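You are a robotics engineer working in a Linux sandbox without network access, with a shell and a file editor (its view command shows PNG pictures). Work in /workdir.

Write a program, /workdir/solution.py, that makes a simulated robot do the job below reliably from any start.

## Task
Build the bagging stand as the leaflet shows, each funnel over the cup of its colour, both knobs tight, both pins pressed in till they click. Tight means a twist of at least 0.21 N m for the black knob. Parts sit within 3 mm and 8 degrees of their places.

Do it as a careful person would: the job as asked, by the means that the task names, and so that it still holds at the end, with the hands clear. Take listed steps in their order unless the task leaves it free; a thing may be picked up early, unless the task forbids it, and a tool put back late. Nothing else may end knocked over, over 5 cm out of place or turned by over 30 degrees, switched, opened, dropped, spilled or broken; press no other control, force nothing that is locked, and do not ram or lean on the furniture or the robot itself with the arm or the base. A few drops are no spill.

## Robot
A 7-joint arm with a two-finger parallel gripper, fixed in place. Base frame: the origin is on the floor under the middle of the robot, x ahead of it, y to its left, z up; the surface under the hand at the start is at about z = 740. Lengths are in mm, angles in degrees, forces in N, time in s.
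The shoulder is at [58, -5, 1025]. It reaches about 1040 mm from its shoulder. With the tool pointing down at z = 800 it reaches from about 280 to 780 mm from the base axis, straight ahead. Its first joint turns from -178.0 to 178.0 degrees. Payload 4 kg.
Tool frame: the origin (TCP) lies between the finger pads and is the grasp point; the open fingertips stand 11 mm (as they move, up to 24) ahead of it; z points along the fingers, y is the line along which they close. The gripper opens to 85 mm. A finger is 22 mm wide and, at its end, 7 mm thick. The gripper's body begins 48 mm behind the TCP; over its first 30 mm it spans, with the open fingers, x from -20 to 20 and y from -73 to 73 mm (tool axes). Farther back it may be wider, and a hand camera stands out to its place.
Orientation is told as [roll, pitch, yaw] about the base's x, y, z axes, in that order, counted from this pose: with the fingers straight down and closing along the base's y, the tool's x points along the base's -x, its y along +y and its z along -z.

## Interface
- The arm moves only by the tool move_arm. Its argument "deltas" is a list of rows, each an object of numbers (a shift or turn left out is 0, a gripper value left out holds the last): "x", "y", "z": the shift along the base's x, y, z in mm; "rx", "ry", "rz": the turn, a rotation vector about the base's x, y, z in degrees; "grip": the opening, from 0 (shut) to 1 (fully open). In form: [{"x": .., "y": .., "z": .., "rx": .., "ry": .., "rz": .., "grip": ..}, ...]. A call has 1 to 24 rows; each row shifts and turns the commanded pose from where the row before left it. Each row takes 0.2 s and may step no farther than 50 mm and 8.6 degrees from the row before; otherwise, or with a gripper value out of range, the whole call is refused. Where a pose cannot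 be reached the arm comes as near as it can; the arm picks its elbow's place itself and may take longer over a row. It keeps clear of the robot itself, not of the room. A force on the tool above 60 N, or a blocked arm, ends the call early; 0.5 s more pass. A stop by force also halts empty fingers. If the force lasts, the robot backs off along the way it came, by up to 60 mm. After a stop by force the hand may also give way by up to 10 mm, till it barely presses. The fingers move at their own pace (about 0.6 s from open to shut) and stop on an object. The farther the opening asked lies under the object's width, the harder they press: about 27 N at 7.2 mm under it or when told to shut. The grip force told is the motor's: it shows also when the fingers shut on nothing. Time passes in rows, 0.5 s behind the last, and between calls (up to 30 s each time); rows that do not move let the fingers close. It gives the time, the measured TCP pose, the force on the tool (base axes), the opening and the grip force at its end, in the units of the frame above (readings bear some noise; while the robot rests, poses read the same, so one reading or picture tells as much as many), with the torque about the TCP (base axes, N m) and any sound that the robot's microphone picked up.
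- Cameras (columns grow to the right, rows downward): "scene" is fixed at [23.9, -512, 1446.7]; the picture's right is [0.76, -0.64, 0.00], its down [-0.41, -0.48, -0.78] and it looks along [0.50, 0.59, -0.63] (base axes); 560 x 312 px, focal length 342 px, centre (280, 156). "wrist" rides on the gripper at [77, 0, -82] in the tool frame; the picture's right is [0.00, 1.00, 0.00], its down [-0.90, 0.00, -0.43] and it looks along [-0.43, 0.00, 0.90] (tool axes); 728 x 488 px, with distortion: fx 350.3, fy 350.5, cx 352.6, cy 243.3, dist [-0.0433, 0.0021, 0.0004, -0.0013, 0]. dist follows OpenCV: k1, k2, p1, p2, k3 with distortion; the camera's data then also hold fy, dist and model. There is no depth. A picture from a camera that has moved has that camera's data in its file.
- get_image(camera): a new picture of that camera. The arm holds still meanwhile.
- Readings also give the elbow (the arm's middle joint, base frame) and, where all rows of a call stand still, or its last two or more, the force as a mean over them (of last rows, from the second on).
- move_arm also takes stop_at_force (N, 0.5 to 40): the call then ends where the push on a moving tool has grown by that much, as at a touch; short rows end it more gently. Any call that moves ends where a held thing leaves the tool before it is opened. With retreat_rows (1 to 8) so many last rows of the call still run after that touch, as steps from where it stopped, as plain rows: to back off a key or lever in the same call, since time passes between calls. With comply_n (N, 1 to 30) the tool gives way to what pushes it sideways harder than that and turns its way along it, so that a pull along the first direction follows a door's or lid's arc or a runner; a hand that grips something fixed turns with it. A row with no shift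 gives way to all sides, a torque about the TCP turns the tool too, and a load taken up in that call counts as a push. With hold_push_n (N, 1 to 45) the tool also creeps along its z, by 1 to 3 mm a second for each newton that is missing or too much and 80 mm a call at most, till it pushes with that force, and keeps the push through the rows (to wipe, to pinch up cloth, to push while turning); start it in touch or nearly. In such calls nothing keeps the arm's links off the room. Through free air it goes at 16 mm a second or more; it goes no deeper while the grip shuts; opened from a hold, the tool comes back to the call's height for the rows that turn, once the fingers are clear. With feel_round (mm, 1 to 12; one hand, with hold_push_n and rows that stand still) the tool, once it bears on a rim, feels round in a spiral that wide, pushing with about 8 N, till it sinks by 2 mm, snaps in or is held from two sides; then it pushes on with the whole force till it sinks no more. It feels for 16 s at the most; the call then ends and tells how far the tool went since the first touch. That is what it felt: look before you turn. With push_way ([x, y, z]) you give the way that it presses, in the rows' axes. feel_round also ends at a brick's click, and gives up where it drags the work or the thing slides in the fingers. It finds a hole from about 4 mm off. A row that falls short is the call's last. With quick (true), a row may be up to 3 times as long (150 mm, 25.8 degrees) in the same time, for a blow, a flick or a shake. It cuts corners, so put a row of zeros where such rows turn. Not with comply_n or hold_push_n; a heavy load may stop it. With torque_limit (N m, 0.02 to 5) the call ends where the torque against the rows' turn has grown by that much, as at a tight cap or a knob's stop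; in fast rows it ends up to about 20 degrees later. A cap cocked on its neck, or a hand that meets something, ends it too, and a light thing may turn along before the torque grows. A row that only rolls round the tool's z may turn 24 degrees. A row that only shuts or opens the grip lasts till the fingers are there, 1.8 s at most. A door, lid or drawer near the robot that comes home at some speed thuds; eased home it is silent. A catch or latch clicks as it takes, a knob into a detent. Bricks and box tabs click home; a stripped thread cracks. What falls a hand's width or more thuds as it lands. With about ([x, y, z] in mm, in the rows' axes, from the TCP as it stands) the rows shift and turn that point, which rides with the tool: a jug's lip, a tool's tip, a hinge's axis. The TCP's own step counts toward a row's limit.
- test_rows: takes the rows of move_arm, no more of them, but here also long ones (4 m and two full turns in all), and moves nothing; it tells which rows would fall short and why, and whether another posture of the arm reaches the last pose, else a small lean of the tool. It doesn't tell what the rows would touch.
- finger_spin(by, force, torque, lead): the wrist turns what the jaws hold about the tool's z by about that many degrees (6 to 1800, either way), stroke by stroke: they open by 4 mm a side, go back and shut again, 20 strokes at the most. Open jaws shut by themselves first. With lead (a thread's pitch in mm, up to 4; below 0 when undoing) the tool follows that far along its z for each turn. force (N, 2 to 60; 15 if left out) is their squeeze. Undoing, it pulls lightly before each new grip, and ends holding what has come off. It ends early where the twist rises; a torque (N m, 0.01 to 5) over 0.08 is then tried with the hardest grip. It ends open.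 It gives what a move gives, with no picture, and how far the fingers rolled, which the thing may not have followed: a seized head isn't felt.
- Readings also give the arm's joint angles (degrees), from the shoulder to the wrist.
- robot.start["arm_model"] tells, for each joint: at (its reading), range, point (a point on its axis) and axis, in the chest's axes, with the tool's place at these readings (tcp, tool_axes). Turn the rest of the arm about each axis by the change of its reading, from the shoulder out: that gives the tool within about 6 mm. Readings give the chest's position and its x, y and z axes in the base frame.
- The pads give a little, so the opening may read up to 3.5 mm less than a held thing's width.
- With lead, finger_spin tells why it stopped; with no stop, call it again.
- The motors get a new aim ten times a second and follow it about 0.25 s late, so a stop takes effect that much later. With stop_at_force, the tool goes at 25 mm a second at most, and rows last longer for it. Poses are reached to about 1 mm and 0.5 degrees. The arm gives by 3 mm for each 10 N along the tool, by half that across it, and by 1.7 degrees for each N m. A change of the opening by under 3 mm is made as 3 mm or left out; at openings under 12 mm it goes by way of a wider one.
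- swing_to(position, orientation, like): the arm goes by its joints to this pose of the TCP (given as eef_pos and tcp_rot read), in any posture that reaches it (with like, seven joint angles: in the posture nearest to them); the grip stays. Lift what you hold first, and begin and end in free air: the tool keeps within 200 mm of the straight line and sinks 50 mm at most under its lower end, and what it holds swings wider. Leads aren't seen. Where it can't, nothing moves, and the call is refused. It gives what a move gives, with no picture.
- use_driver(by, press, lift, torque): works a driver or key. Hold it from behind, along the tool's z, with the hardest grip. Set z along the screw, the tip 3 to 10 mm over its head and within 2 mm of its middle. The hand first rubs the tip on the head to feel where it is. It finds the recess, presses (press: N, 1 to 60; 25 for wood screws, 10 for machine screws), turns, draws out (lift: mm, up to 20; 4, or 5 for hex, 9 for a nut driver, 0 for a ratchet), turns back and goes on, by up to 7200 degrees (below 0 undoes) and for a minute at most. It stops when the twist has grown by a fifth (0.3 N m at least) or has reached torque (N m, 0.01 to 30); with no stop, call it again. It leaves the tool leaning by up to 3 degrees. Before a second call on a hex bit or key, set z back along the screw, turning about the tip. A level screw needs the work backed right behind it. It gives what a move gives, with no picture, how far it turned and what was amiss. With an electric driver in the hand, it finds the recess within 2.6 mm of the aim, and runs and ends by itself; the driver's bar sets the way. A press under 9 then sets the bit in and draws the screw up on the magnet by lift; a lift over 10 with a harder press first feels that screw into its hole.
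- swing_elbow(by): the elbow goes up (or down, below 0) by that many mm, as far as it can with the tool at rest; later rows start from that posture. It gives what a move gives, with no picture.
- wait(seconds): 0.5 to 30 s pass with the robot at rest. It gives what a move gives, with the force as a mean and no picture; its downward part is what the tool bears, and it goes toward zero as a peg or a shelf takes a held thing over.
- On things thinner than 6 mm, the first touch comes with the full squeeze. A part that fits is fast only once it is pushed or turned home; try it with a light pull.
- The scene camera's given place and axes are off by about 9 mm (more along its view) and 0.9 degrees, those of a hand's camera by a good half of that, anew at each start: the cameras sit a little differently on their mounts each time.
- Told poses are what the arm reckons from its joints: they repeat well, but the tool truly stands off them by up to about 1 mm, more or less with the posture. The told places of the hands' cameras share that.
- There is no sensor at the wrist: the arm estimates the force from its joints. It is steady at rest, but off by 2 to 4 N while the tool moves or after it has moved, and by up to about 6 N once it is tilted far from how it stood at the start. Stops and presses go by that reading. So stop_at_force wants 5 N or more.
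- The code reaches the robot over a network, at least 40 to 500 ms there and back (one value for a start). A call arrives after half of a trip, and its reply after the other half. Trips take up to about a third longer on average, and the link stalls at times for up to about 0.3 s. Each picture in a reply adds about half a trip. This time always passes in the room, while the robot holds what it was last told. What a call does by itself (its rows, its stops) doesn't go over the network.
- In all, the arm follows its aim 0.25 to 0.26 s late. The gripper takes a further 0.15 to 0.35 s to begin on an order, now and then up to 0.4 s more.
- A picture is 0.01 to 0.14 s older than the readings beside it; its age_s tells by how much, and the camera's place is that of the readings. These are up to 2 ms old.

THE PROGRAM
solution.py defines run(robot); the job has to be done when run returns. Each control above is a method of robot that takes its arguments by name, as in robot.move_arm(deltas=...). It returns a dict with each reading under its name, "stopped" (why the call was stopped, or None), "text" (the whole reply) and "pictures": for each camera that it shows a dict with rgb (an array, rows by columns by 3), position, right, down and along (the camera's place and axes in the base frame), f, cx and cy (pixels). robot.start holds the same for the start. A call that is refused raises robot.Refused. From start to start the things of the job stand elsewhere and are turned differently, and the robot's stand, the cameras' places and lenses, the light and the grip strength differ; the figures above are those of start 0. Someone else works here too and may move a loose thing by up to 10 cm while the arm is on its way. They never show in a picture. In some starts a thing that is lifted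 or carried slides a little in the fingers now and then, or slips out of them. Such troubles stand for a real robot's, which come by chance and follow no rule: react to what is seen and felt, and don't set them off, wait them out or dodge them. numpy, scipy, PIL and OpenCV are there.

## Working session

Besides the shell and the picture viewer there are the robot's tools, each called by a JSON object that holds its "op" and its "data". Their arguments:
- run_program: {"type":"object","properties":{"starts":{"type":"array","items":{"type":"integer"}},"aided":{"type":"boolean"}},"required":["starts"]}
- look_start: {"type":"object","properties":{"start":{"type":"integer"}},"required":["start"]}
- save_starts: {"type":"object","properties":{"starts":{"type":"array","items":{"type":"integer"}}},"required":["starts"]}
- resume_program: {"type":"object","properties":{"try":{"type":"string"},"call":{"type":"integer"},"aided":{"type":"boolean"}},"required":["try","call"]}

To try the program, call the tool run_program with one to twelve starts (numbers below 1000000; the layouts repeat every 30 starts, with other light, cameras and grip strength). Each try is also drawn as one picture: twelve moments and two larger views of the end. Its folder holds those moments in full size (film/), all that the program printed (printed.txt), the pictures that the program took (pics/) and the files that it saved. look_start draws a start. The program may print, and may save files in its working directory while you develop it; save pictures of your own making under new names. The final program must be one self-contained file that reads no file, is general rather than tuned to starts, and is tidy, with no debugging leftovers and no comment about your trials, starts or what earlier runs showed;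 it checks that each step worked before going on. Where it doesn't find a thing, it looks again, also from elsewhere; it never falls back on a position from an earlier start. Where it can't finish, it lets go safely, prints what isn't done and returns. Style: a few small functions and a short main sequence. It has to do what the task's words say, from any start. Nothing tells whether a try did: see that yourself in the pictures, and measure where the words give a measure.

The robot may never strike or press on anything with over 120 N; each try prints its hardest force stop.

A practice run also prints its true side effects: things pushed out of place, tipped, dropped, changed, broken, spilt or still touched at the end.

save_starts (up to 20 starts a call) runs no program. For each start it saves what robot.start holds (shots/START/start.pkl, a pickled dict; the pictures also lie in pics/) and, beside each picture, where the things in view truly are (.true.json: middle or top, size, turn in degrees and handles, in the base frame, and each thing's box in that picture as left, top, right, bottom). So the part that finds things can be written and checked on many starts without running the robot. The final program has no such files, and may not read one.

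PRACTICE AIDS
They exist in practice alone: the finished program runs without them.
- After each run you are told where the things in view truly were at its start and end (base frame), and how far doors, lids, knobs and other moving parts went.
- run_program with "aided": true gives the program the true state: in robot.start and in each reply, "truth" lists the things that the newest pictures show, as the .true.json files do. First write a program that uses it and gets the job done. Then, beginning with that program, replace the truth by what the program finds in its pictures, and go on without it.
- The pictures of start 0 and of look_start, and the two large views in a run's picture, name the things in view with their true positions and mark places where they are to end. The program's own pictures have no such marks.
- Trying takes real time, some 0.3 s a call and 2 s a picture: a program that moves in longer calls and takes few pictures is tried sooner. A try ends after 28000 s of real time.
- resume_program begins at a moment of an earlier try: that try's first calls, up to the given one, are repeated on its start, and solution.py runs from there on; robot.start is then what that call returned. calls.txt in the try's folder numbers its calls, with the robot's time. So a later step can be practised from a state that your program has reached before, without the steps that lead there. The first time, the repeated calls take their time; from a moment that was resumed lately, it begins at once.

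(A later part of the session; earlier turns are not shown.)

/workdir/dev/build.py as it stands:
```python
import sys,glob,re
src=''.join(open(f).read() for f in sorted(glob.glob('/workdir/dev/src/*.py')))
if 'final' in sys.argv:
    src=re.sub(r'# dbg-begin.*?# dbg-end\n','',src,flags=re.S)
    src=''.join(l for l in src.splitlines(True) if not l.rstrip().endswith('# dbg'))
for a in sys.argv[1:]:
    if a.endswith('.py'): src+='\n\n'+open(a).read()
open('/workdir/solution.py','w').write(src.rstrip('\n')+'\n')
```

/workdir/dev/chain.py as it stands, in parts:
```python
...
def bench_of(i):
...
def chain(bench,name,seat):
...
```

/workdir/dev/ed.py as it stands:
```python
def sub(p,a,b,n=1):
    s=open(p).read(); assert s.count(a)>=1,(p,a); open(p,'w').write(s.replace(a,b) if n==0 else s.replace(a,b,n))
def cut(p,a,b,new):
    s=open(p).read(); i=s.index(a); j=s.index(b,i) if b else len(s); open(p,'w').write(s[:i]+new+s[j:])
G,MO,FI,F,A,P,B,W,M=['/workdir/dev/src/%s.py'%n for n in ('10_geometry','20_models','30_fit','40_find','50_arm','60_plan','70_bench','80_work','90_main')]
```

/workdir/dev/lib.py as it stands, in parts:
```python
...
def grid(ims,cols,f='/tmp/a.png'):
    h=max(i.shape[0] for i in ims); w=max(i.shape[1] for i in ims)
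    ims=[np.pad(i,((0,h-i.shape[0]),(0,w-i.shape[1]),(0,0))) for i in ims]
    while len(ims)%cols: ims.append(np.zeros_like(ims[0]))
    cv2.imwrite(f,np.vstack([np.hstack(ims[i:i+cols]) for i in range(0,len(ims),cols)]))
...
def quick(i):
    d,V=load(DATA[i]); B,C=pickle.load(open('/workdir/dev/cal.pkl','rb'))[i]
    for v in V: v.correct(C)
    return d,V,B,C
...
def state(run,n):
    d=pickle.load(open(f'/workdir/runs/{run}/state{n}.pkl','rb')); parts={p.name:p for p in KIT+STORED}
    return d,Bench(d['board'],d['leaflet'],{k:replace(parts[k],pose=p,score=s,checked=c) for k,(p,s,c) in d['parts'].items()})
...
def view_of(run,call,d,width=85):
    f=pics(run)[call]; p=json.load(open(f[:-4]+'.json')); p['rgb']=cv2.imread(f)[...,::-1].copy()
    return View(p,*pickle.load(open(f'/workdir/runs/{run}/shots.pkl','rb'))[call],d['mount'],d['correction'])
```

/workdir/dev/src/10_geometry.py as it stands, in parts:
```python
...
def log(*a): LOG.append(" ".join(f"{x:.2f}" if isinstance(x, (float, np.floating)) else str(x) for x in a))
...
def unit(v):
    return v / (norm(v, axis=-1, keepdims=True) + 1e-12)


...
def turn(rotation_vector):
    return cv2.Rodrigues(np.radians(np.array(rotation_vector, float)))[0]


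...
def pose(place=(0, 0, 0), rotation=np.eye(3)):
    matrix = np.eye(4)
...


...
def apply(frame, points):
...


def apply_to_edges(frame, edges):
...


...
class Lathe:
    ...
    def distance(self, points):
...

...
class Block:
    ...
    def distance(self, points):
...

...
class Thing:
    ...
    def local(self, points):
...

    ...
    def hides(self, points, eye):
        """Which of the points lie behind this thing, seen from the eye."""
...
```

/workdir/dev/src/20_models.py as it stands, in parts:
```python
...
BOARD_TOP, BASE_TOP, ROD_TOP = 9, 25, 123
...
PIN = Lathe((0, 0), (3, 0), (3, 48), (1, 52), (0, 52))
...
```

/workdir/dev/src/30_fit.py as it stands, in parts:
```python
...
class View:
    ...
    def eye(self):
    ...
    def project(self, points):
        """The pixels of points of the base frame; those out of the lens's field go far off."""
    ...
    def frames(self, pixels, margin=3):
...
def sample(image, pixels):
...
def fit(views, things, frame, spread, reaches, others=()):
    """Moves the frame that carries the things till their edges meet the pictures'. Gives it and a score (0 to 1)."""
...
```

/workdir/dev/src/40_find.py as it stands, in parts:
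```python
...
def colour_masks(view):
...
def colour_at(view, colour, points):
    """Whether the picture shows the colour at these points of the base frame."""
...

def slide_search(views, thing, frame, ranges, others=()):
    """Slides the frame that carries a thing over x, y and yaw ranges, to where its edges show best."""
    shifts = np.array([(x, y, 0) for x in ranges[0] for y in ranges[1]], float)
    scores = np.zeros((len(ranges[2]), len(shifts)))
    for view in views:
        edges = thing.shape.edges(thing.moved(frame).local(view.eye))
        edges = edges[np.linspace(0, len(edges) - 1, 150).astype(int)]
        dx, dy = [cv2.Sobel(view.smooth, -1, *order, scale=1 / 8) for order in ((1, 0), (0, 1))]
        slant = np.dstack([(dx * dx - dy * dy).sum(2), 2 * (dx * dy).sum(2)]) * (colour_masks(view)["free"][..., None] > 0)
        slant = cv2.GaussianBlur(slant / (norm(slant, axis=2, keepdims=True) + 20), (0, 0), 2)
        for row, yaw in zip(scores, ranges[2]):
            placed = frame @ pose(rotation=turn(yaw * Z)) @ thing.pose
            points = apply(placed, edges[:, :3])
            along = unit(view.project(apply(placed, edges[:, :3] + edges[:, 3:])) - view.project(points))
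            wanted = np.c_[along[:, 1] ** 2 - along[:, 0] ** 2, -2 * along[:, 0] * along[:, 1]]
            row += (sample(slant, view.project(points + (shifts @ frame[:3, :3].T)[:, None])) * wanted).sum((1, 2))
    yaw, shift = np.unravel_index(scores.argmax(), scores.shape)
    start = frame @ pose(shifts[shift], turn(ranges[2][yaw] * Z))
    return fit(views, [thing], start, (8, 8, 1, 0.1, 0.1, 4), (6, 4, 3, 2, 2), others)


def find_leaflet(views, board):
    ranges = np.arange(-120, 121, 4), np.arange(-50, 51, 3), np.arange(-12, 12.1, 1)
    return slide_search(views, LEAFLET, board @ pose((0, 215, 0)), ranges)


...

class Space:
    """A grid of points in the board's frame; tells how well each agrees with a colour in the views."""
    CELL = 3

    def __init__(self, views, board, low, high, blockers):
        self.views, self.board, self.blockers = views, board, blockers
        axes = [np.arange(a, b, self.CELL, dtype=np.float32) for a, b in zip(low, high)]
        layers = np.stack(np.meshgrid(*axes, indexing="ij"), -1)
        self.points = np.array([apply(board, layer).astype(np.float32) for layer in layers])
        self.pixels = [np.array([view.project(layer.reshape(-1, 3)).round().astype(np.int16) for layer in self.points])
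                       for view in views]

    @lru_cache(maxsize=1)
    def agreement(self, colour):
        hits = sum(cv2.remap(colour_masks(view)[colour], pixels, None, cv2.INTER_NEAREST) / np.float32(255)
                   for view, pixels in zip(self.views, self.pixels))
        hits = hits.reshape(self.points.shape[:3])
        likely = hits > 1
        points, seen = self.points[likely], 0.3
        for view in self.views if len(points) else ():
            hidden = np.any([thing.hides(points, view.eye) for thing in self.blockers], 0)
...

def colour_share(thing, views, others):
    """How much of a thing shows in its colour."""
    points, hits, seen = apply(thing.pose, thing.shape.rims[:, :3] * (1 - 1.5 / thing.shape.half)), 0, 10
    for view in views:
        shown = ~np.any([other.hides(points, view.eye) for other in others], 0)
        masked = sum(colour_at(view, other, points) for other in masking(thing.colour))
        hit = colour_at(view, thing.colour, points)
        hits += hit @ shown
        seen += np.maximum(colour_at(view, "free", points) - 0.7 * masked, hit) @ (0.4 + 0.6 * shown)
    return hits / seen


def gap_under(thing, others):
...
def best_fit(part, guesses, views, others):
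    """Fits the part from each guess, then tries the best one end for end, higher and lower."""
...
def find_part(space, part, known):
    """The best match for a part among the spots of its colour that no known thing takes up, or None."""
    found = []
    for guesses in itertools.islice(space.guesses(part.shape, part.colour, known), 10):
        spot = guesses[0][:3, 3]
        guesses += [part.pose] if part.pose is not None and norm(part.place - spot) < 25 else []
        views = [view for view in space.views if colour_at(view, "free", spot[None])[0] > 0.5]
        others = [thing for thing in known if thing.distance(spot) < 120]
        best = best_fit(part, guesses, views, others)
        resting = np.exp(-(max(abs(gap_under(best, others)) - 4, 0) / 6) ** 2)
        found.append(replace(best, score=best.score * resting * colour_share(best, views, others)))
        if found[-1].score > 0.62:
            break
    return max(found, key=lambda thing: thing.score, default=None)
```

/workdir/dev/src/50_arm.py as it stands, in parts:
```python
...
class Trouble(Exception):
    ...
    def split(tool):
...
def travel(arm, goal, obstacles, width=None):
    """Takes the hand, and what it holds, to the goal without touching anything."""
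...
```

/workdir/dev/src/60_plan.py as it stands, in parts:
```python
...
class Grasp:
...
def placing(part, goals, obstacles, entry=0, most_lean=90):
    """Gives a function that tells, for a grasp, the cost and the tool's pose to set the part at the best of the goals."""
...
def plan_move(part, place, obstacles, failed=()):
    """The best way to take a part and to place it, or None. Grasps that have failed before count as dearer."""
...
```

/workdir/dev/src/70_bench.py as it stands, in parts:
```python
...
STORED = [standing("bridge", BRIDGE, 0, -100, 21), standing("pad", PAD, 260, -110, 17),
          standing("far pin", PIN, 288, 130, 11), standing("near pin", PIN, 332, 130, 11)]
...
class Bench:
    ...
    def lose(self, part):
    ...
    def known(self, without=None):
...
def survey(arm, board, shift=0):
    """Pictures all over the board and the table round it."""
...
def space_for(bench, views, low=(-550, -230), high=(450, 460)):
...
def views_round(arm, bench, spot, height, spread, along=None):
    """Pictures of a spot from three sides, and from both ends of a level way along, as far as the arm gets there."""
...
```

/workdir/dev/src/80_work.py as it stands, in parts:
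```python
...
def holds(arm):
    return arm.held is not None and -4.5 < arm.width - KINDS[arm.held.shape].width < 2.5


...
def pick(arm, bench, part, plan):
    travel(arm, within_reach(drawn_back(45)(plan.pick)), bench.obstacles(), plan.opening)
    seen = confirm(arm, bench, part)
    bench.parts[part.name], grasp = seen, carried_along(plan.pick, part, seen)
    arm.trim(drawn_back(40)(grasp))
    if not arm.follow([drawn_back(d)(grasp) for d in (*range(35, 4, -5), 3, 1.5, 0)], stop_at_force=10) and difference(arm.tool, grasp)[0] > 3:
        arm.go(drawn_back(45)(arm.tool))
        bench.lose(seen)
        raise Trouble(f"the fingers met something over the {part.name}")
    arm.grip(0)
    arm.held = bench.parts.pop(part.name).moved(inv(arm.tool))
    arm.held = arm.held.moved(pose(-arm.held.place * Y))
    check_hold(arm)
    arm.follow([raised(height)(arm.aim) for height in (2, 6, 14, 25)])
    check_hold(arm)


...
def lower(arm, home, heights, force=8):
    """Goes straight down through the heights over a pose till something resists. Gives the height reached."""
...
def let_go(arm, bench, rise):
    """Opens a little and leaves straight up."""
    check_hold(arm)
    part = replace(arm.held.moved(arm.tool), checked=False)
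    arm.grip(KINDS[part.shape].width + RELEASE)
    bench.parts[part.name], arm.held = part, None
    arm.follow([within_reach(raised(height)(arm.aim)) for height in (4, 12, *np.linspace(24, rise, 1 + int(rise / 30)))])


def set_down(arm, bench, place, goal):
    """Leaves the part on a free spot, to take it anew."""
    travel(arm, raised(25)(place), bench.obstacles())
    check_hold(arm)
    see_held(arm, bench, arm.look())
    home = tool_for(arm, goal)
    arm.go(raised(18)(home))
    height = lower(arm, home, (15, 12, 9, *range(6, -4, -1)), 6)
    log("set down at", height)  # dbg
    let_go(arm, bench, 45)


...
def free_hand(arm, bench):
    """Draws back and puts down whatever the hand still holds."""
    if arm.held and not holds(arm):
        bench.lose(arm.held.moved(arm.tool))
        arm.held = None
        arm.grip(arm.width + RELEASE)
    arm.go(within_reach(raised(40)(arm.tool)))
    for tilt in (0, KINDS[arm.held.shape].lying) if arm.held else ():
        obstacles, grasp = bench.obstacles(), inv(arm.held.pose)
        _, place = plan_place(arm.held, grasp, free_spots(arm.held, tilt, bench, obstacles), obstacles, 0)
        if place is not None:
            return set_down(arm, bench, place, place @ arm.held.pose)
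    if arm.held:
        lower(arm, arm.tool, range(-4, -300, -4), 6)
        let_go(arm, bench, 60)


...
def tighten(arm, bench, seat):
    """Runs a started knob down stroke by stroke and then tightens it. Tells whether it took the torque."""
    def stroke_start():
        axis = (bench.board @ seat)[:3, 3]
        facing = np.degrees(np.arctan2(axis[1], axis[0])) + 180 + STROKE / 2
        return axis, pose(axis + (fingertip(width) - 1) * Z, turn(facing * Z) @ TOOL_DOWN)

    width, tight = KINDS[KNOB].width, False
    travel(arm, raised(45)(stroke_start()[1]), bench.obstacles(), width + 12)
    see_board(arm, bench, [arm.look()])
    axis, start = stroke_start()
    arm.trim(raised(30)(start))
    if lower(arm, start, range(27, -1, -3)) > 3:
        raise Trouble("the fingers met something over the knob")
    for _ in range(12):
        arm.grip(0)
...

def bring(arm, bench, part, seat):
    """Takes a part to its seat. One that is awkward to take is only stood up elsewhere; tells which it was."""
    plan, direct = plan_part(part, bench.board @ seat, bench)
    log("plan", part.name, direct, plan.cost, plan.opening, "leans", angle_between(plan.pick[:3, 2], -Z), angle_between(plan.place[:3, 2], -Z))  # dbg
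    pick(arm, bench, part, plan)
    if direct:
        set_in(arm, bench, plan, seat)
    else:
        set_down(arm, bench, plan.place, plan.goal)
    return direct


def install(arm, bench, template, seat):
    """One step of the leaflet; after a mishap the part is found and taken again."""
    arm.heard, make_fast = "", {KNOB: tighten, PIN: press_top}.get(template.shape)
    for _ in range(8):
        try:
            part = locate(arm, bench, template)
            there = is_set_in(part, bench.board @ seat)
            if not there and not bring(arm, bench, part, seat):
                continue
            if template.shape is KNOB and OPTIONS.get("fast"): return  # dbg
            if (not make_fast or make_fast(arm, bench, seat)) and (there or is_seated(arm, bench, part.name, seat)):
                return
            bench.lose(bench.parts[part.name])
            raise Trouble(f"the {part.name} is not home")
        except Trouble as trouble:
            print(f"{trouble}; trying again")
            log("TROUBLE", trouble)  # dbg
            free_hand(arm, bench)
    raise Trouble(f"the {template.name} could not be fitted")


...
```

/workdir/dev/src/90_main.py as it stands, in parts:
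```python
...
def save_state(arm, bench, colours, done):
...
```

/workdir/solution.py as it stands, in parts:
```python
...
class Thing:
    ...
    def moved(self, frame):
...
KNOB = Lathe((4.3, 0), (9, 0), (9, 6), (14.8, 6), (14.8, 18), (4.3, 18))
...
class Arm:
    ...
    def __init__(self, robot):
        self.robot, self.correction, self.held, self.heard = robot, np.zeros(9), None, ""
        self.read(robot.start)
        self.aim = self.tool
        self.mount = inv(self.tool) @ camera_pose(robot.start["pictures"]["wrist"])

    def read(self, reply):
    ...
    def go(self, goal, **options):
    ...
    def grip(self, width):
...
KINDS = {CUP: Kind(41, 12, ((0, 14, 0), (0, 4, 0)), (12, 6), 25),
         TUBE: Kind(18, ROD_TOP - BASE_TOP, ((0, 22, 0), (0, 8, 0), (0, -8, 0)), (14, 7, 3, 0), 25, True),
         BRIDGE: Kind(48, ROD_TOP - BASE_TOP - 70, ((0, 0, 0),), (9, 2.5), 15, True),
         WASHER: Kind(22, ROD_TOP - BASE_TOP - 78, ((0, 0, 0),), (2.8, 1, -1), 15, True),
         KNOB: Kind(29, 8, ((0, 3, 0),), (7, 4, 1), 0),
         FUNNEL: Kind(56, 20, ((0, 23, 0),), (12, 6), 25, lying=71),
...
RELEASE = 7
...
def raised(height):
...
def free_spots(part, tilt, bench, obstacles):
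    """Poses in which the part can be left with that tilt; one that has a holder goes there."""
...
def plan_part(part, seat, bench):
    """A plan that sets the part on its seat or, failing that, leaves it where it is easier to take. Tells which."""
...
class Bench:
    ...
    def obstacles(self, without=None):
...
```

```bash
cd /workdir && python - <<'E'
exec(open('/workdir/dev/ed.py').read())
sub(A,'''        self.robot, self.correction, self.held, self.heard = robot, np.zeros(9), None, ""
''','''        self.robot, self.correction, self.heard = robot, np.zeros(9), ""
        self.held, self.span = None, 0      # the part in the fingers (in the tool's frame) and its width between them
''')
sub(W,'arm.width - KINDS[arm.held.shape].width','arm.width - arm.span')
sub(W,'''    arm.held = bench.parts.pop(part.name).moved(inv(arm.tool))
''','''    arm.held, arm.span = bench.parts.pop(part.name).moved(inv(arm.tool)), plan.grasp.width
''')
sub(W,'arm.grip(KINDS[part.shape].width + RELEASE)','arm.grip(arm.span + RELEASE)')
sub(W,'''    arm.go(raised(18)(home))
    height = lower(arm, home, (15, 12, 9, *range(6, -4, -1)), 6)
''','''    arm.go(raised(15)(home))
    height = lower(arm, home, (12, 9, 6, *range(3, -7, -1)), 6)
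''')
cut(W,'''        obstacles, grasp = bench.obstacles(), inv(arm.held.pose)''','''        if place is not None:''','''        obstacles, grasp = bench.obstacles(), Grasp(inv(arm.held.pose), arm.span)
        _, place = placing(arm.held, free_spots(arm.held, [tilt], bench, obstacles), obstacles)(grasp)
''')
sub(W,'width, tight = KINDS[KNOB].width, False','width, tight = 2 * KNOB.half[0], False')
sub(W,'''def bring(arm, bench, part, seat):''','''def bring(arm, bench, part, seat, tried):''')
sub(W,'''    plan, direct = plan_part(part, bench.board @ seat, bench)
''','''    plan, direct = plan_part(part, bench.board @ seat, bench, tried)
    tried.append(plan.grasp)
''')
sub(W,'''        set_down(arm, bench, plan.place, plan.goal)
    return direct''','''        set_down(arm, bench, plan.place, plan.goal)
    tried.pop()
    return direct''')
sub(W,'''    arm.heard, make_fast = "", {KNOB''','''    arm.heard, tried, make_fast = "", [], {KNOB''')
sub(W,'bring(arm, bench, part, seat):\n                continue','bring(arm, bench, part, seat, tried):\n                continue')
E
grep -n "\.width" dev/src/80_work.py; python dev/build.py; echo "dict(fast=True)" > options.txt; python -c "import solution"; python -m pyflakes solution.py 2>/dev/null; cat dev/lay.py; cat dev/chain.py; cat dev/lib.py
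```

```text
67:    return arm.held is not None and -4.5 < arm.width - arm.span < 2.5
85:    arm.held, arm.span = bench.parts.pop(part.name).moved(inv(arm.tool)), plan.grasp.width
138:        if room_for(home, hand_skin(round(arm.width)), bench.obstacles(), 3) < -2.5:
250:        arm.grip(arm.width + RELEASE)
283:        if abs(arm.width - width) > 4:
import json,pickle,numpy as np
for s in range(32):
    d=pickle.load(open(f'shots/{s}/start.pkl','rb'))
    t=json.load(open(f'shots/{s}/pics/000_scene.true.json'))['things']
    t2=json.load(open(f'shots/{s}/pics/000_wrist.true.json'))['things']
    for x in t2:
        if not any(x['centre']==y['centre'] for y in t): t.append(x)
    b=[x for x in t if x['name']=='funnel bridge'][0]
    a=np.radians(b['yaw']); R=np.array([[np.cos(a),-np.sin(a)],[np.sin(a),np.cos(a)]])
    o=np.array(b['centre'][:2])+R@[0,100]
    print('==',s,'o',o.round(),b['yaw'],'robot in board',(R.T@(-o)).round(),'eef',(R.T@(np.array(d['eef_pos'][:2])-o)).round(), len(t))
    out=[]
    for x in t:
        if x['name'] in('funnel bridge','bag pad','bagging stand work board'): continue
        p=R.T@(np.array(x['centre'][:2])-o)
        n=x['name'].replace(' catch','').replace(' stand','').replace('spacer ','').replace('thick ','').replace('brass ','').replace('black ','').replace(' bar','').replace('bag ','').replace('blue ','B').replace('yellow ','Y').replace('red ','R')
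        out.append(f"{n}({p[0]:.0f},{p[1]:.0f},{x['centre'][2]-740:.0f}{',T'+str(x['tilt']) if x['tilt']>1 else ''})")
    print('  ',' '.join(out))
exec(open('/workdir/dev/lib.py').read())
import sys
def bench_of(i):
    f=f'/workdir/dev/bench{i}.pkl'
    if not os.path.exists(f):
        d,V,B,C=quick(i); V=[v for v in V if v.tag in('survey','cal')]
        bench=Bench(B); bench.leaflet,_=find_leaflet(V,B); bench.parts={p.name:p.moved(B) for p in STORED}
        space=space_for(bench,V)
        for part in KIT:
            p=find_part(space,part,bench.known())
            if p and p.score>FOUND: bench.parts[part.name]=p
        pickle.dump(dict(board=B,leaflet=bench.leaflet,parts={k:(p.pose,p.score,p.checked) for k,p in bench.parts.items()}),open(f,'wb'))
    d=pickle.load(open(f,'rb')); parts={p.name:p for p in KIT+STORED}
    return Bench(d['board'],d['leaflet'],{k:replace(parts[k],pose=p,score=s,checked=c) for k,(p,s,c) in d['parts'].items()})
def chain(bench,name,seat):
    part=bench.parts[name]=settled(bench.parts[name],bench); out=[f"{name} {apply(inv(bench.board),part.place).round()} T{tilt_of(part):.0f}:"]; worst=0
    for _ in range(4):
        t=time.time()
        try: plan,direct=plan_part(part,bench.board@seat,bench)
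        except Trouble as e: out.append('NONE'); worst=99; break
        g=replace(part,pose=raised(-3)(plan.goal)); worst=max(worst,plan.cost); gr=plan.grasp; cp=inv(gr.tool)[:3,3]
        out.append(f"{'seat' if direct else 'T%.0f'%tilt_of(g)} c{plan.cost:.1f} {angle_between(plan.pick[:3,2],-Z):.0f}>{angle_between(plan.place[:3,2],-Z):.0f} w{gr.width}+{plan.opening-gr.width} at({cp[0]:.0f},{fingertip(gr.width)-cp[2]:.0f}) {time.time()-t:.0f}s,")
        if direct: break
        if KINDS[part.shape].rights and 1<tilt_of(g)<50: g=righted(g); g=g.moved(pose((3-gap_under(g.moved(pose(3*Z)),bench.known(g)))*Z))
        part=bench.parts[name]=g
    return out,worst
def test(bench,title):
    lines=[]
    for part,seat in leaflet_steps(COLOURS):
        if part.name not in bench.parts: lines.append('  missing '+part.name)
        else:
            out,worst=chain(bench,part.name,seat)
            if worst>4.5 or len(out)>2: lines.append('  '+' '.join(out))
        bench.parts[part.name]=replace(part,pose=bench.board@seat)
    print(title,*lines,sep='\n',flush=True)
if __name__=='__main__':
    for i in map(int,sys.argv[1:]): test(bench_of(i),DATA[i])
import glob as _g
for _f in sorted(_g.glob('/workdir/dev/src/*.py')): exec(compile(open(_f).read(),_f,'exec'))
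np.set_printoptions(precision=2,suppress=True,linewidth=200)
DATA=['009_start%d'%s for s in (61,62,63,64,66,68,70,74,76,77,78,84)]
def load(run):
    d=pickle.load(open(f'/workdir/runs/{run}/data.pkl','rb')); V=[]
    for s in d['shots']:
        if s['cam']!='wrist': continue
        p=dict(s['pic']); p['rgb']=cv2.imdecode(p['rgb'],1)
        v=View(p,s['T'],s['width'],d['mount'],np.zeros(9)); v.tag=s['tag']; v.truth=s['truth']; v.width=s['width']; V.append(v)
    return d,V
def overlay(v,things,others=(),sc=2,around=None,size=110,col=(255,0,255)):
    im=cv2.resize(v.rgb[...,::-1],None,fx=sc,fy=sc,interpolation=cv2.INTER_CUBIC)
    if things:
      for u in (v.project(visible_edges(v,things,others)[:,:3])+.5)*sc-.5:
        cv2.circle(im,tuple(np.round(u*16).astype(int)),14,col,-1,cv2.LINE_AA,4)
    if around is not None:
        c=(v.project(np.array(around))*sc); return cv2.getRectSubPix(im,(int(size*sc),int(size*sc)),tuple(map(float,c)))
    return im
def grid(ims,cols,f='/tmp/a.png'):
    h=max(i.shape[0] for i in ims); w=max(i.shape[1] for i in ims)
    ims=[np.pad(i,((0,h-i.shape[0]),(0,w-i.shape[1]),(0,0))) for i in ims]
    while len(ims)%cols: ims.append(np.zeros_like(ims[0]))
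    cv2.imwrite(f,np.vstack([np.hstack(ims[i:i+cols]) for i in range(0,len(ims),cols)]))
def truth_of(V):
    out=[]
    for v in V:
        for t in v.truth or []:
            if not any(t['name']==o['name'] and norm(np.subtract(t['centre'],o['centre']))<4 for o in out): out.append(t)
    return out
def ortho(v,B,z,x0,x1,y0,y1,sc):
    Xg,Yg=np.meshgrid(np.arange(x0,x1,1/sc),np.arange(y1,y0,-1/sc))
    return cv2.remap(v.rgb,v.project(apply(B,np.stack([Xg,Yg,Xg*0+z],-1))).astype(np.float32),None,cv2.INTER_CUBIC)[...,::-1].copy()
def calibrated(run,tags=('survey','cal','over')):
    d,V=load(run)
    B,C=calibrate([v for v in V if v.tag in tags],pose((6,-5,0))@pickle.load(open('/tmp/cal0.pkl','rb'))[DATA.index(run)][0])
    for v in V: v.correct(C)
    return d,V,B,C
def quick(i):
    d,V=load(DATA[i]); B,C=pickle.load(open('/workdir/dev/cal.pkl','rb'))[i]
    for v in V: v.correct(C)
    return d,V,B,C
import json
def state(run,n):
    d=pickle.load(open(f'/workdir/runs/{run}/state{n}.pkl','rb')); parts={p.name:p for p in KIT+STORED}
    return d,Bench(d['board'],d['leaflet'],{k:replace(parts[k],pose=p,score=s,checked=c) for k,(p,s,c) in d['parts'].items()})
def pics(run):
    """call number -> picture file"""
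    looks=[int(l.split()[0][1:]) for l in open(f'/workdir/runs/{run}/log.txt') if l.rstrip().endswith(' look')]
    files=sorted(_g.glob(f'/workdir/runs/{run}/pics/*_wrist.png'))
    return dict(zip(looks[::-1],files[::-1]))
def view_of(run,call,d,width=85):
    f=pics(run)[call]; p=json.load(open(f[:-4]+'.json')); p['rgb']=cv2.imread(f)[...,::-1].copy()
    return View(p,*pickle.load(open(f'/workdir/runs/{run}/shots.pkl','rb'))[call],d['mount'],d['correction'])
```

```bash
cd /workdir && python - <<'E'
exec(open('/workdir/dev/lib.py').read())
ims=[]
for i in (0,3,5,11):
    d,V,B,C=quick(i); S=[v for v in V if v.tag=='survey']
    best=min(S,key=lambda v:norm(apply(inv(B),v.eye)[:2]-(170,0)))
    ims.append(best.rgb[...,::-1])
grid(ims,2)
E
```

```text
(no output)
```

View /tmp/a.png

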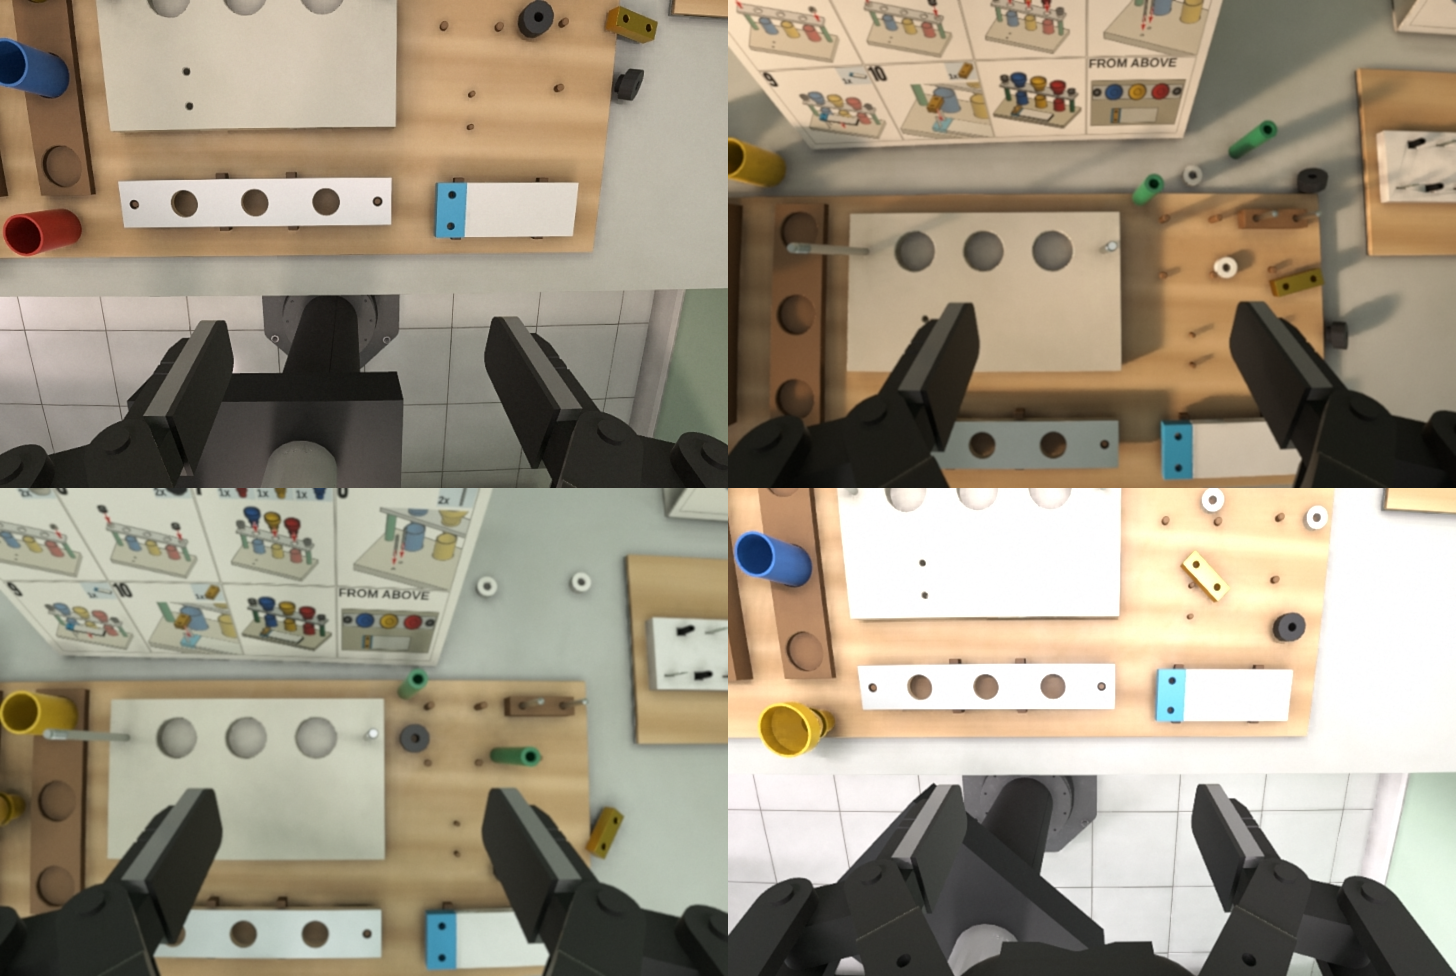

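```bash
cd /workdir && python - <<'E'
exec(open('/workdir/dev/ed.py').read())
cut(F,'def slide_search(','def find_leaflet','''def slants(image):
    """An image's edges, all about equally strong, as vectors at twice the angle of their normals."""
    dx, dy = [cv2.Sobel(image, -1, *order, scale=1 / 8) for order in ((1, 0), (0, 1))]
    slant = np.dstack([(dx * dx - dy * dy).sum(2), 2 * (dx * dy).sum(2)])
    return slant / (norm(slant, axis=2, keepdims=True) + 20)


def slants_along(tangents):
    x, y = tangents[:, 0], tangents[:, 1]
    return np.c_[y * y - x * x, -2 * x * y]


def slide_search(views, thing, frame, ranges):
    """Slides the frame that carries a thing over x, y and yaw ranges, to where its edges show best."""
    shifts = np.array([(x, y, 0) for x in ranges[0] for y in ranges[1]], float)
    scores = np.zeros((len(ranges[2]), len(shifts)))
    for view in views:
        edges = thing.shape.edges(thing.moved(frame).local(view.eye))
        edges = edges[np.linspace(0, len(edges) - 1, 150).astype(int)]
        slant = cv2.GaussianBlur(slants(view.smooth) * (colour_masks(view)["free"][..., None] > 0), (0, 0), 2)
        for row, yaw in zip(scores, ranges[2]):
            placed = frame @ pose(rotation=turn(yaw * Z)) @ thing.pose
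            points = apply(placed, edges[:, :3])
            wanted = slants_along(unit(view.project(apply(placed, edges[:, :3] + edges[:, 3:])) - view.project(points)))
            row += (sample(slant, view.project(points + (shifts @ frame[:3, :3].T)[:, None])) * wanted).sum((1, 2))
    yaw, shift = np.unravel_index(scores.argmax(), scores.shape)
    start = frame @ pose(shifts[shift], turn(ranges[2][yaw] * Z))
    return fit(views, [thing], start, (8, 8, 1, 0.1, 0.1, 4), (6, 4, 3, 2, 2))


''')
cut(F,'class Space:','    @lru_cache(maxsize=1)','''class Space:
    """A grid of points in the board's frame; tells how well each agrees with a colour in the views."""
    CELL = 3

    def __init__(self, views, board, low, high, blockers):
        self.views, self.board, self.low, self.high, self.blockers = views, board, low, high, blockers
        axes = [np.arange(a, b, self.CELL, dtype=np.float32) for a, b in zip(low, high)]
        layers = np.stack(np.meshgrid(*axes, indexing="ij"), -1)
        self.points = np.array([apply(board, layer).astype(np.float32) for layer in layers])
        self.pixels = [np.array([view.project(layer.reshape(-1, 3)).round().astype(np.int16) for layer in self.points])
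                       for view in views]

''')
sub(F,'''def colour_share(thing''','''def unexplained(view, known):
    """A mask of the picture without the hand and without the edges of known things."""
    mask = colour_masks(view)["free"].copy()
    for thing in known:
        edges = apply_to_edges(thing.pose, thing.shape.edges(thing.local(view.eye)))
        edges = edges[view.frames(view.project(edges[:, :3]), -30) & ~thing.hides(edges[:, :3], view.eye)]
        ends = edges[:, None, :3] + edges[:, None, 3:] * [[-1], [1]] * max(2, thing.shape.half.max() / 24)
        cv2.polylines(mask, view.project(ends).round().astype(np.int32), False, 0, 5)
    return mask


def outline_guesses(space, shape, known):
    """For a part without a colour of its own: the poses, lying flat, in which its outline shows best."""
    flat, cell = (turn(90 * Y), 1.5) if shape is PIN else (np.eye(3), 2.5)
    outline = apply_to_edges(pose(rotation=flat), shape.edges(1000 * flat[2]))
    outline, reach = outline[outline[:, 2] > -0.5], int(norm(shape.half) / cell) + 2
    grid = np.stack(np.meshgrid(*[np.arange(a, b, cell) for a, b in zip(space.low[:2], space.high[:2])], 0), -1)[:, :, 0]
    masks, found = [unexplained(view, known) for view in space.views], []
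    for middle in np.array([0, BOARD_TOP, BASE_TOP]) + shape.half.min():
        ground, slant, seen = apply(space.board, grid + (middle + outline[:, 2].min()) * Z), 0, 0.7
        for view, mask in zip(space.views, masks):
            pixels = view.project(ground)
            slant = slant + slants(sample(view.smooth, pixels)) * (sample(mask, pixels) > 250)[..., None]
            seen = seen + (sample(colour_masks(view)["free"], pixels) > 250)[..., None]
        slant = cv2.GaussianBlur(slant / seen, (0, 0), 0.8)
        for yaw in np.arange(0, 180, 200 / reach):
            edges, pattern = apply_to_edges(pose(rotation=turn(yaw * Z)), outline), np.zeros((2 * reach + 1,) * 2 + (2,))
            np.add.at(pattern, tuple((edges[:, 1::-1] / cell + reach).round().astype(int).T), slants_along(edges[:, 3:]))
            match = sum(cv2.filter2D(slant[..., k], -1, pattern[..., k]) for k in (0, 1))
            peaks = np.flatnonzero(match == cv2.dilate(match, np.ones((15, 15))))
            found += [(match.flat[k], space.board @ pose(grid.reshape(-1, 3)[k] + middle * Z, turn(yaw * Z) @ flat))
                      for k in peaks[np.argsort(-match.flat[peaks])[:8]]]
    poses = [guess for _, guess in sorted(found, key=lambda option: -option[0])]
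    while poses:
        near = [norm((guess - poses[0])[:2, 3]) < 15 for guess in poses]
        yield list(itertools.compress(poses, near))[:4]
        poses = list(itertools.compress(poses, np.logical_not(near)))


def colour_share(thing''')
sub(F,'''    for guesses in itertools.islice(space.guesses(part.shape, part.colour, known), 10):''','''    spots = space.guesses(part.shape, part.colour, known) if part.colour else outline_guesses(space, part.shape, known)
    for guesses in itertools.islice(spots, 10):''')
sub(F,'resting * colour_share(best, views, others)','resting * (colour_share(best, views, others) if part.colour else 1)')
E
cat > dev/t1.py <<'E'
exec(open('/workdir/dev/chain.py').read().split("if __name__")[0])
for i in (0,3,5,11):
    d,V,B,C=quick(i); V=[v for v in V if v.tag in('survey','cal')]; bench=bench_of(i)
    space=space_for(bench,V)
    for p in STORED[:3]:
        t=time.time(); known=bench.known(p)
        out=[]
        for g in itertools.islice(outline_guesses(space,p.shape,known),5):
            spot=g[0][:3,3]; views=[v for v in V if colour_at(v,'free',spot[None])[0]>.5]; others=[k for k in known if k.distance(spot)<200]
            b=best_fit(p,g,views,others); out.append(f"{apply(inv(B),b.place).round()} s{b.score:.2f} g{gap_under(b,others):.0f}")
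        print(i,p.name,*out,f"{time.time()-t:.0f}s",flush=True)
E
python dev/t1.py
```

```text
0 bridge [  -0. -100.   24.] s0.80 g-1 [  72. -100.   25.] s0.46 g-5 [ -72. -100.   24.] s0.45 g-1 [446. 228.   5.] s0.26 g-10 [452. 175.  -7.] s0.00 g-14 7s
0 pad [ 260. -111.   19.] s0.75 g-3 [456. 165.  16.] s0.46 g3 [ 291. -110.   22.] s0.47 g-0 [456. 194.  16.] s0.30 g3 [ 294. -111.   13.] s0.38 g-4 3s
0 far pin [428. 282.  10.] s0.62 g5 [455.  87.   8.] s0.48 g4 [ 18. 225.  31.] s0.67 g-3 [169. 217.  20.] s0.51 g1 [427. 221.  11.] s0.56 g6 4s
3 bridge [   0. -100.   25.] s0.70 g-0 [ 72. -99.  26.] s0.39 g-5 [ -72. -100.   25.] s0.39 g0 [452. 176.  -9.] s0.24 g-24 [452. 228.   9.] s0.27 g3 5s
3 pad [ 260. -110.   21.] s0.72 g-2 [ -50. -237.    4.] s0.32 g-9 [452. 165.  14.] s0.41 g7 [234.  13.   2.] s0.07 g-10 [413.  78.   0.] s0.25 g-16 3s
3 far pin [ 44. -48.  11.] s0.30 g-2 [ 98. -54.  11.] s0.30 g-1 [157. -54.  12.] s0.30 g0 [259. -61.  13.] s0.31 g-3 [265. -59.   7.] s0.39 g-4 4s
5 bridge [  -0. -100.   25.] s0.68 g-0 [  72. -100.   26.] s0.39 g-4 [-72. -99.  25.] s0.36 g0 [453. 228.  -4.] s0.34 g-14 [449. 175.   2.] s0.15 g-7 6s
5 pad [ 259. -110.   21.] s0.70 g-2 [454. 165.  14.] s0.44 g1 [ 244. -229.   28.] s0.25 g11 [454. 194.  14.] s0.30 g1 [ 273. -225.   39.] s0.32 g12 3s
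5 far pin [427. 285.   6.] s0.53 g-0 [ 28. 197.  30.] s0.63 g-3 [451.  87.  10.] s0.57 g6 [427. 116.   6.] s0.60 g3 [428. 148.   4.] s0.47 g-1 3s
11 bridge [  -0. -100.   25.] s0.69 g-0 [  72. -100.   25.] s0.40 g-5 [ -72. -100.   24.] s0.40 g-0 [450. 228.   2.] s0.29 g-11 [453. 175.  -1.] s0.23 g-7 6s
11 pad [ 258. -110.   21.] s0.71 g-3 [ 288. -110.   21.] s0.45 g-2 [453. 224.  20.] s0.47 g-1 [ 229. -110.   23.] s0.30 g0 [453. 235.  14.] s0.38 g-6 3s
11 far pin [452.  87.   9.] s0.43 g4 [426. 283.   9.] s0.60 g3 [ 74. 231.  30.] s0.65 g-3 [426. 226.   9.] s0.55 g3 [426. 254.  10.] s0.55 g5 4s
```

```bash
cd /workdir && cat > dev/x4.py <<'E'
def drop(name, at, rot):
    part = bench.parts[name]; obstacles = bench.obstacles(part)
    free = placing(part, [raised(60)(part.pose)], obstacles)
    plan = plan_move(part, free, obstacles)
    pick(arm, bench, part, plan)
    goal = bench.board @ pose(at, turn(rot)) @ inv(bench.board) @ pose(bench.board[:3, 3]) @ pose(rotation=arm.tool[:3, :3])
    travel(arm, goal, bench.obstacles())
    bench.lose(arm.held.moved(arm.tool)); arm.held = None
    arm.grip(85); arm.go(raised(80)(arm.aim))
drop("far pin", (40, 10, 95), (25, 10, 0))
drop("near pin", (170, -45, 80), (-10, 25, 0))
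drop("pad", (-70, 20, 90), (0, 15, 30))
drop("bridge", (20, -90, 80), (10, 0, 12))
log("LAST", {k: v.tolist() for k, v in bench.last_seen.items()})
save_state(arm, bench, colours, 99)
survey(arm, bench.board)
for name, spot in bench.last_seen.items():
    log("ROUND", name); views_round(arm, bench, spot, 330, 99)
E
python dev/build.py; echo "dict(stop=0,then='/workdir/dev/x4.py')" > options.txt
```

```text
(no output)
```

{"op": "run_program", "data": {"starts": [84,64], "aided": true}}

```text
start 84: the program ran to its end; ended at 218 s after 120 calls; force stops 0; side effects: none; picture: runs/023_start84/film.png
truly, at the start (base frame, mm): funnel bridge middle [339.0, 240.0, 765.0], turned -45.0 degrees; blue catch cup middle [286.0, 477.0, 777.0], turned -45.0 degrees; blue stand funnel middle [230.0, 696.0, 761.0], turned 8.0 degrees; yellow catch cup middle [381.0, 656.0, 766.0], turned -71.0 degrees; yellow stand funnel middle [172.0, 353.0, 779.0], turned -175.0 degrees; red catch cup middle [81.0, 530.0, 771.0], turned 15.0 degrees; red stand funnel middle [219.0, 544.0, 781.0], turned -45.0 degrees; spacer tube middle [815.0, 137.0, 758.0], turned -87.0 degrees; thick washer middle [641.0, 206.0, 753.0], turned 0.0 degrees; spacer tube middle [663.0, 261.0, 784.0], turned 100.0 degrees; thick washer middle [709.0, 118.0, 753.0], turned -51.0 degrees; bag pad middle [516.0, 50.0, 762.0], turned -45.0 degrees; brass keeper bar middle [585.0, 156.0, 755.0], turned 1.0 degrees; black knob middle [751.0, 236.0, 749.0], turned 173.0 degrees; black knob middle [614.0, 54.0, 758.0], turned -119.0 degrees; bag pin middle [706.0, 199.0, 777.0], turned -45.0 degrees
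truly, at the end (base frame, mm): funnel bridge middle [365.0, 236.0, 765.0], turned -35.0 degrees; blue catch cup middle [286.0, 477.0, 777.0], turned -45.0 degrees; blue stand funnel middle [230.0, 696.0, 761.0], turned 8.0 degrees; yellow catch cup middle [381.0, 656.0, 766.0], turned -71.0 degrees; yellow stand funnel middle [172.0, 353.0, 779.0], turned -175.0 degrees; red catch cup middle [81.0, 530.0, 771.0], turned 15.0 degrees; red stand funnel middle [219.0, 544.0, 781.0], turned -45.0 degrees; spacer tube middle [815.0, 137.0, 758.0], turned -87.0 degrees; thick washer middle [641.0, 206.0, 753.0], turned 0.0 degrees; spacer tube middle [663.0, 261.0, 784.0], turned 100.0 degrees; thick washer middle [709.0, 118.0, 753.0], turned -51.0 degrees; bag pad middle [399.0, 370.0, 770.0], turned -12.0 degrees; brass keeper bar middle [585.0, 156.0, 755.0], turned 1.0 degrees; black knob middle [751.0, 236.0, 749.0], turned 173.0 degrees; black knob middle [614.0, 54.0, 758.0], turned -119.0 degrees; bag pin middle [436.0, 290.0, 768.0], turned -33.0 degrees

start 64: the program ran to its end; ended at 216 s after 117 calls; force stops 0; side effects: none; picture: runs/023_start64/film.png
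truly, at the start (base frame, mm): funnel bridge middle [233.0, 346.0, 765.0], turned -45.0 degrees; blue catch cup middle [40.0, 485.0, 775.0], turned 88.0 degrees; blue stand funnel middle [207.0, 826.0, 761.0], turned 82.0 degrees; yellow catch cup middle [259.0, 734.0, 766.0], turned -94.0 degrees; yellow stand funnel middle [-22.0, 697.0, 761.0], turned 37.0 degrees; red catch cup middle [-30.0, 559.0, 775.0], turned 125.0 degrees; red stand funnel middle [106.0, 696.0, 780.0], turned -77.0 degrees; spacer tube middle [532.0, 409.0, 784.0], turned 133.0 degrees; thick washer middle [542.0, 290.0, 753.0], turned -69.0 degrees; spacer tube middle [650.0, 367.0, 775.0], turned -153.0 degrees; thick washer middle [592.0, 385.0, 744.0], turned 7.0 degrees; bag pad middle [410.0, 156.0, 762.0], turned -45.0 degrees; brass keeper bar middle [585.0, 223.0, 755.0], turned 59.0 degrees; black knob middle [680.0, 284.0, 752.0], turned -160.0 degrees; black knob middle [576.0, 148.0, 752.0], turned -169.0 degrees; bag pin middle [600.0, 305.0, 777.0], turned -45.0 degrees
truly, at the end (base frame, mm): funnel bridge middle [258.0, 344.0, 765.0], turned -34.0 degrees; blue catch cup middle [40.0, 485.0, 775.0], turned 88.0 degrees; blue stand funnel middle [207.0, 826.0, 761.0], turned 82.0 degrees; yellow catch cup middle [259.0, 734.0, 766.0], turned -94.0 degrees; yellow stand funnel middle [-22.0, 697.0, 761.0], turned 37.0 degrees; red catch cup middle [-30.0, 559.0, 775.0], turned 125.0 degrees; red stand funnel middle [106.0, 696.0, 780.0], turned -77.0 degrees; spacer tube middle [532.0, 409.0, 784.0], turned 133.0 degrees; thick washer middle [542.0, 290.0, 753.0], turned -69.0 degrees; spacer tube middle [650.0, 367.0, 775.0], turned -153.0 degrees; thick washer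 middle [592.0, 385.0, 744.0], turned 7.0 degrees; bag pad middle [294.0, 477.0, 770.0], turned -12.0 degrees; brass keeper bar middle [585.0, 223.0, 755.0], turned 59.0 degrees; black knob middle [680.0, 284.0, 752.0], turned -160.0 degrees; black knob middle [576.0, 148.0, 752.0], turned -169.0 degrees; bag pin middle [329.0, 392.0, 768.0], turned -35.0 degrees
```

```bash
cd /workdir && cat > dev/t2.py <<'E'
exec(open('/workdir/dev/lib.py').read())
def data(run):
    d,bench=state(run,99); L=open(f'/workdir/runs/{run}/log.txt').read().splitlines()
    bench.last_seen={k:np.array(v) for k,v in eval([l for l in L if l.startswith('LAST')][0][5:]).items()}
    i=[k for k,l in enumerate(L) if 'state99' in l][0]; groups={'survey':[]}; g='survey'
    for l in L[i:]:
        if l.startswith('ROUND'): g=l[6:]; groups[g]=[]
        if l.endswith(' look'): groups[g].append(view_of(run,int(l.split()[0][1:]),d))
    return bench,groups
if __name__=='__main__':
    ims=[]
    for run in ('023_start84','023_start64'):
        bench,g=data(run); ims+=[g['far pin'][1].rgb[...,::-1],g['near pin'][1].rgb[...,::-1]]
    grid(ims,2)
E
python dev/t2.py; grep -v '^#' runs/023_start84/log.txt | tail -12
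```

```text
right washer 0.55 [347.82  75.39  14.62] 12.83
=== state0 at call 33 time 53.00 real 89
confirm far pin 0.67 [ 0.51  1.15 -0.02] 1.16 | truth [-0.2 -1.3 -0.2] tilt 0
confirm near pin 0.84 [-1.43  0.1  -0.04] 1.16 | truth [ 1.7 -0.2 -0.2] tilt 0
confirm pad 0.81 [-0.22  0.33 -0.1 ] 0.39 | truth [ 0.1  0.3 -0.7] tilt 0
confirm bridge 0.71 [-0.68  0.36 -0.24] 0.24 | truth [ 0.3 -0.7 -0. ] tilt 0
LAST {'far pin': [450.170439775571, 303.584544057795, 760.0], 'near pin': [486.6314608768996, 166.0593684271799, 760.0], 'pad': [403.65301235134973, 368.98034089711194, 760.0], 'bridge': [362.9110549665771, 235.17592305842132, 760.0]}
=== state99 at call 72 time 150.90 real 215
ROUND far pin
ROUND near pin
ROUND pad
ROUND bridge
```

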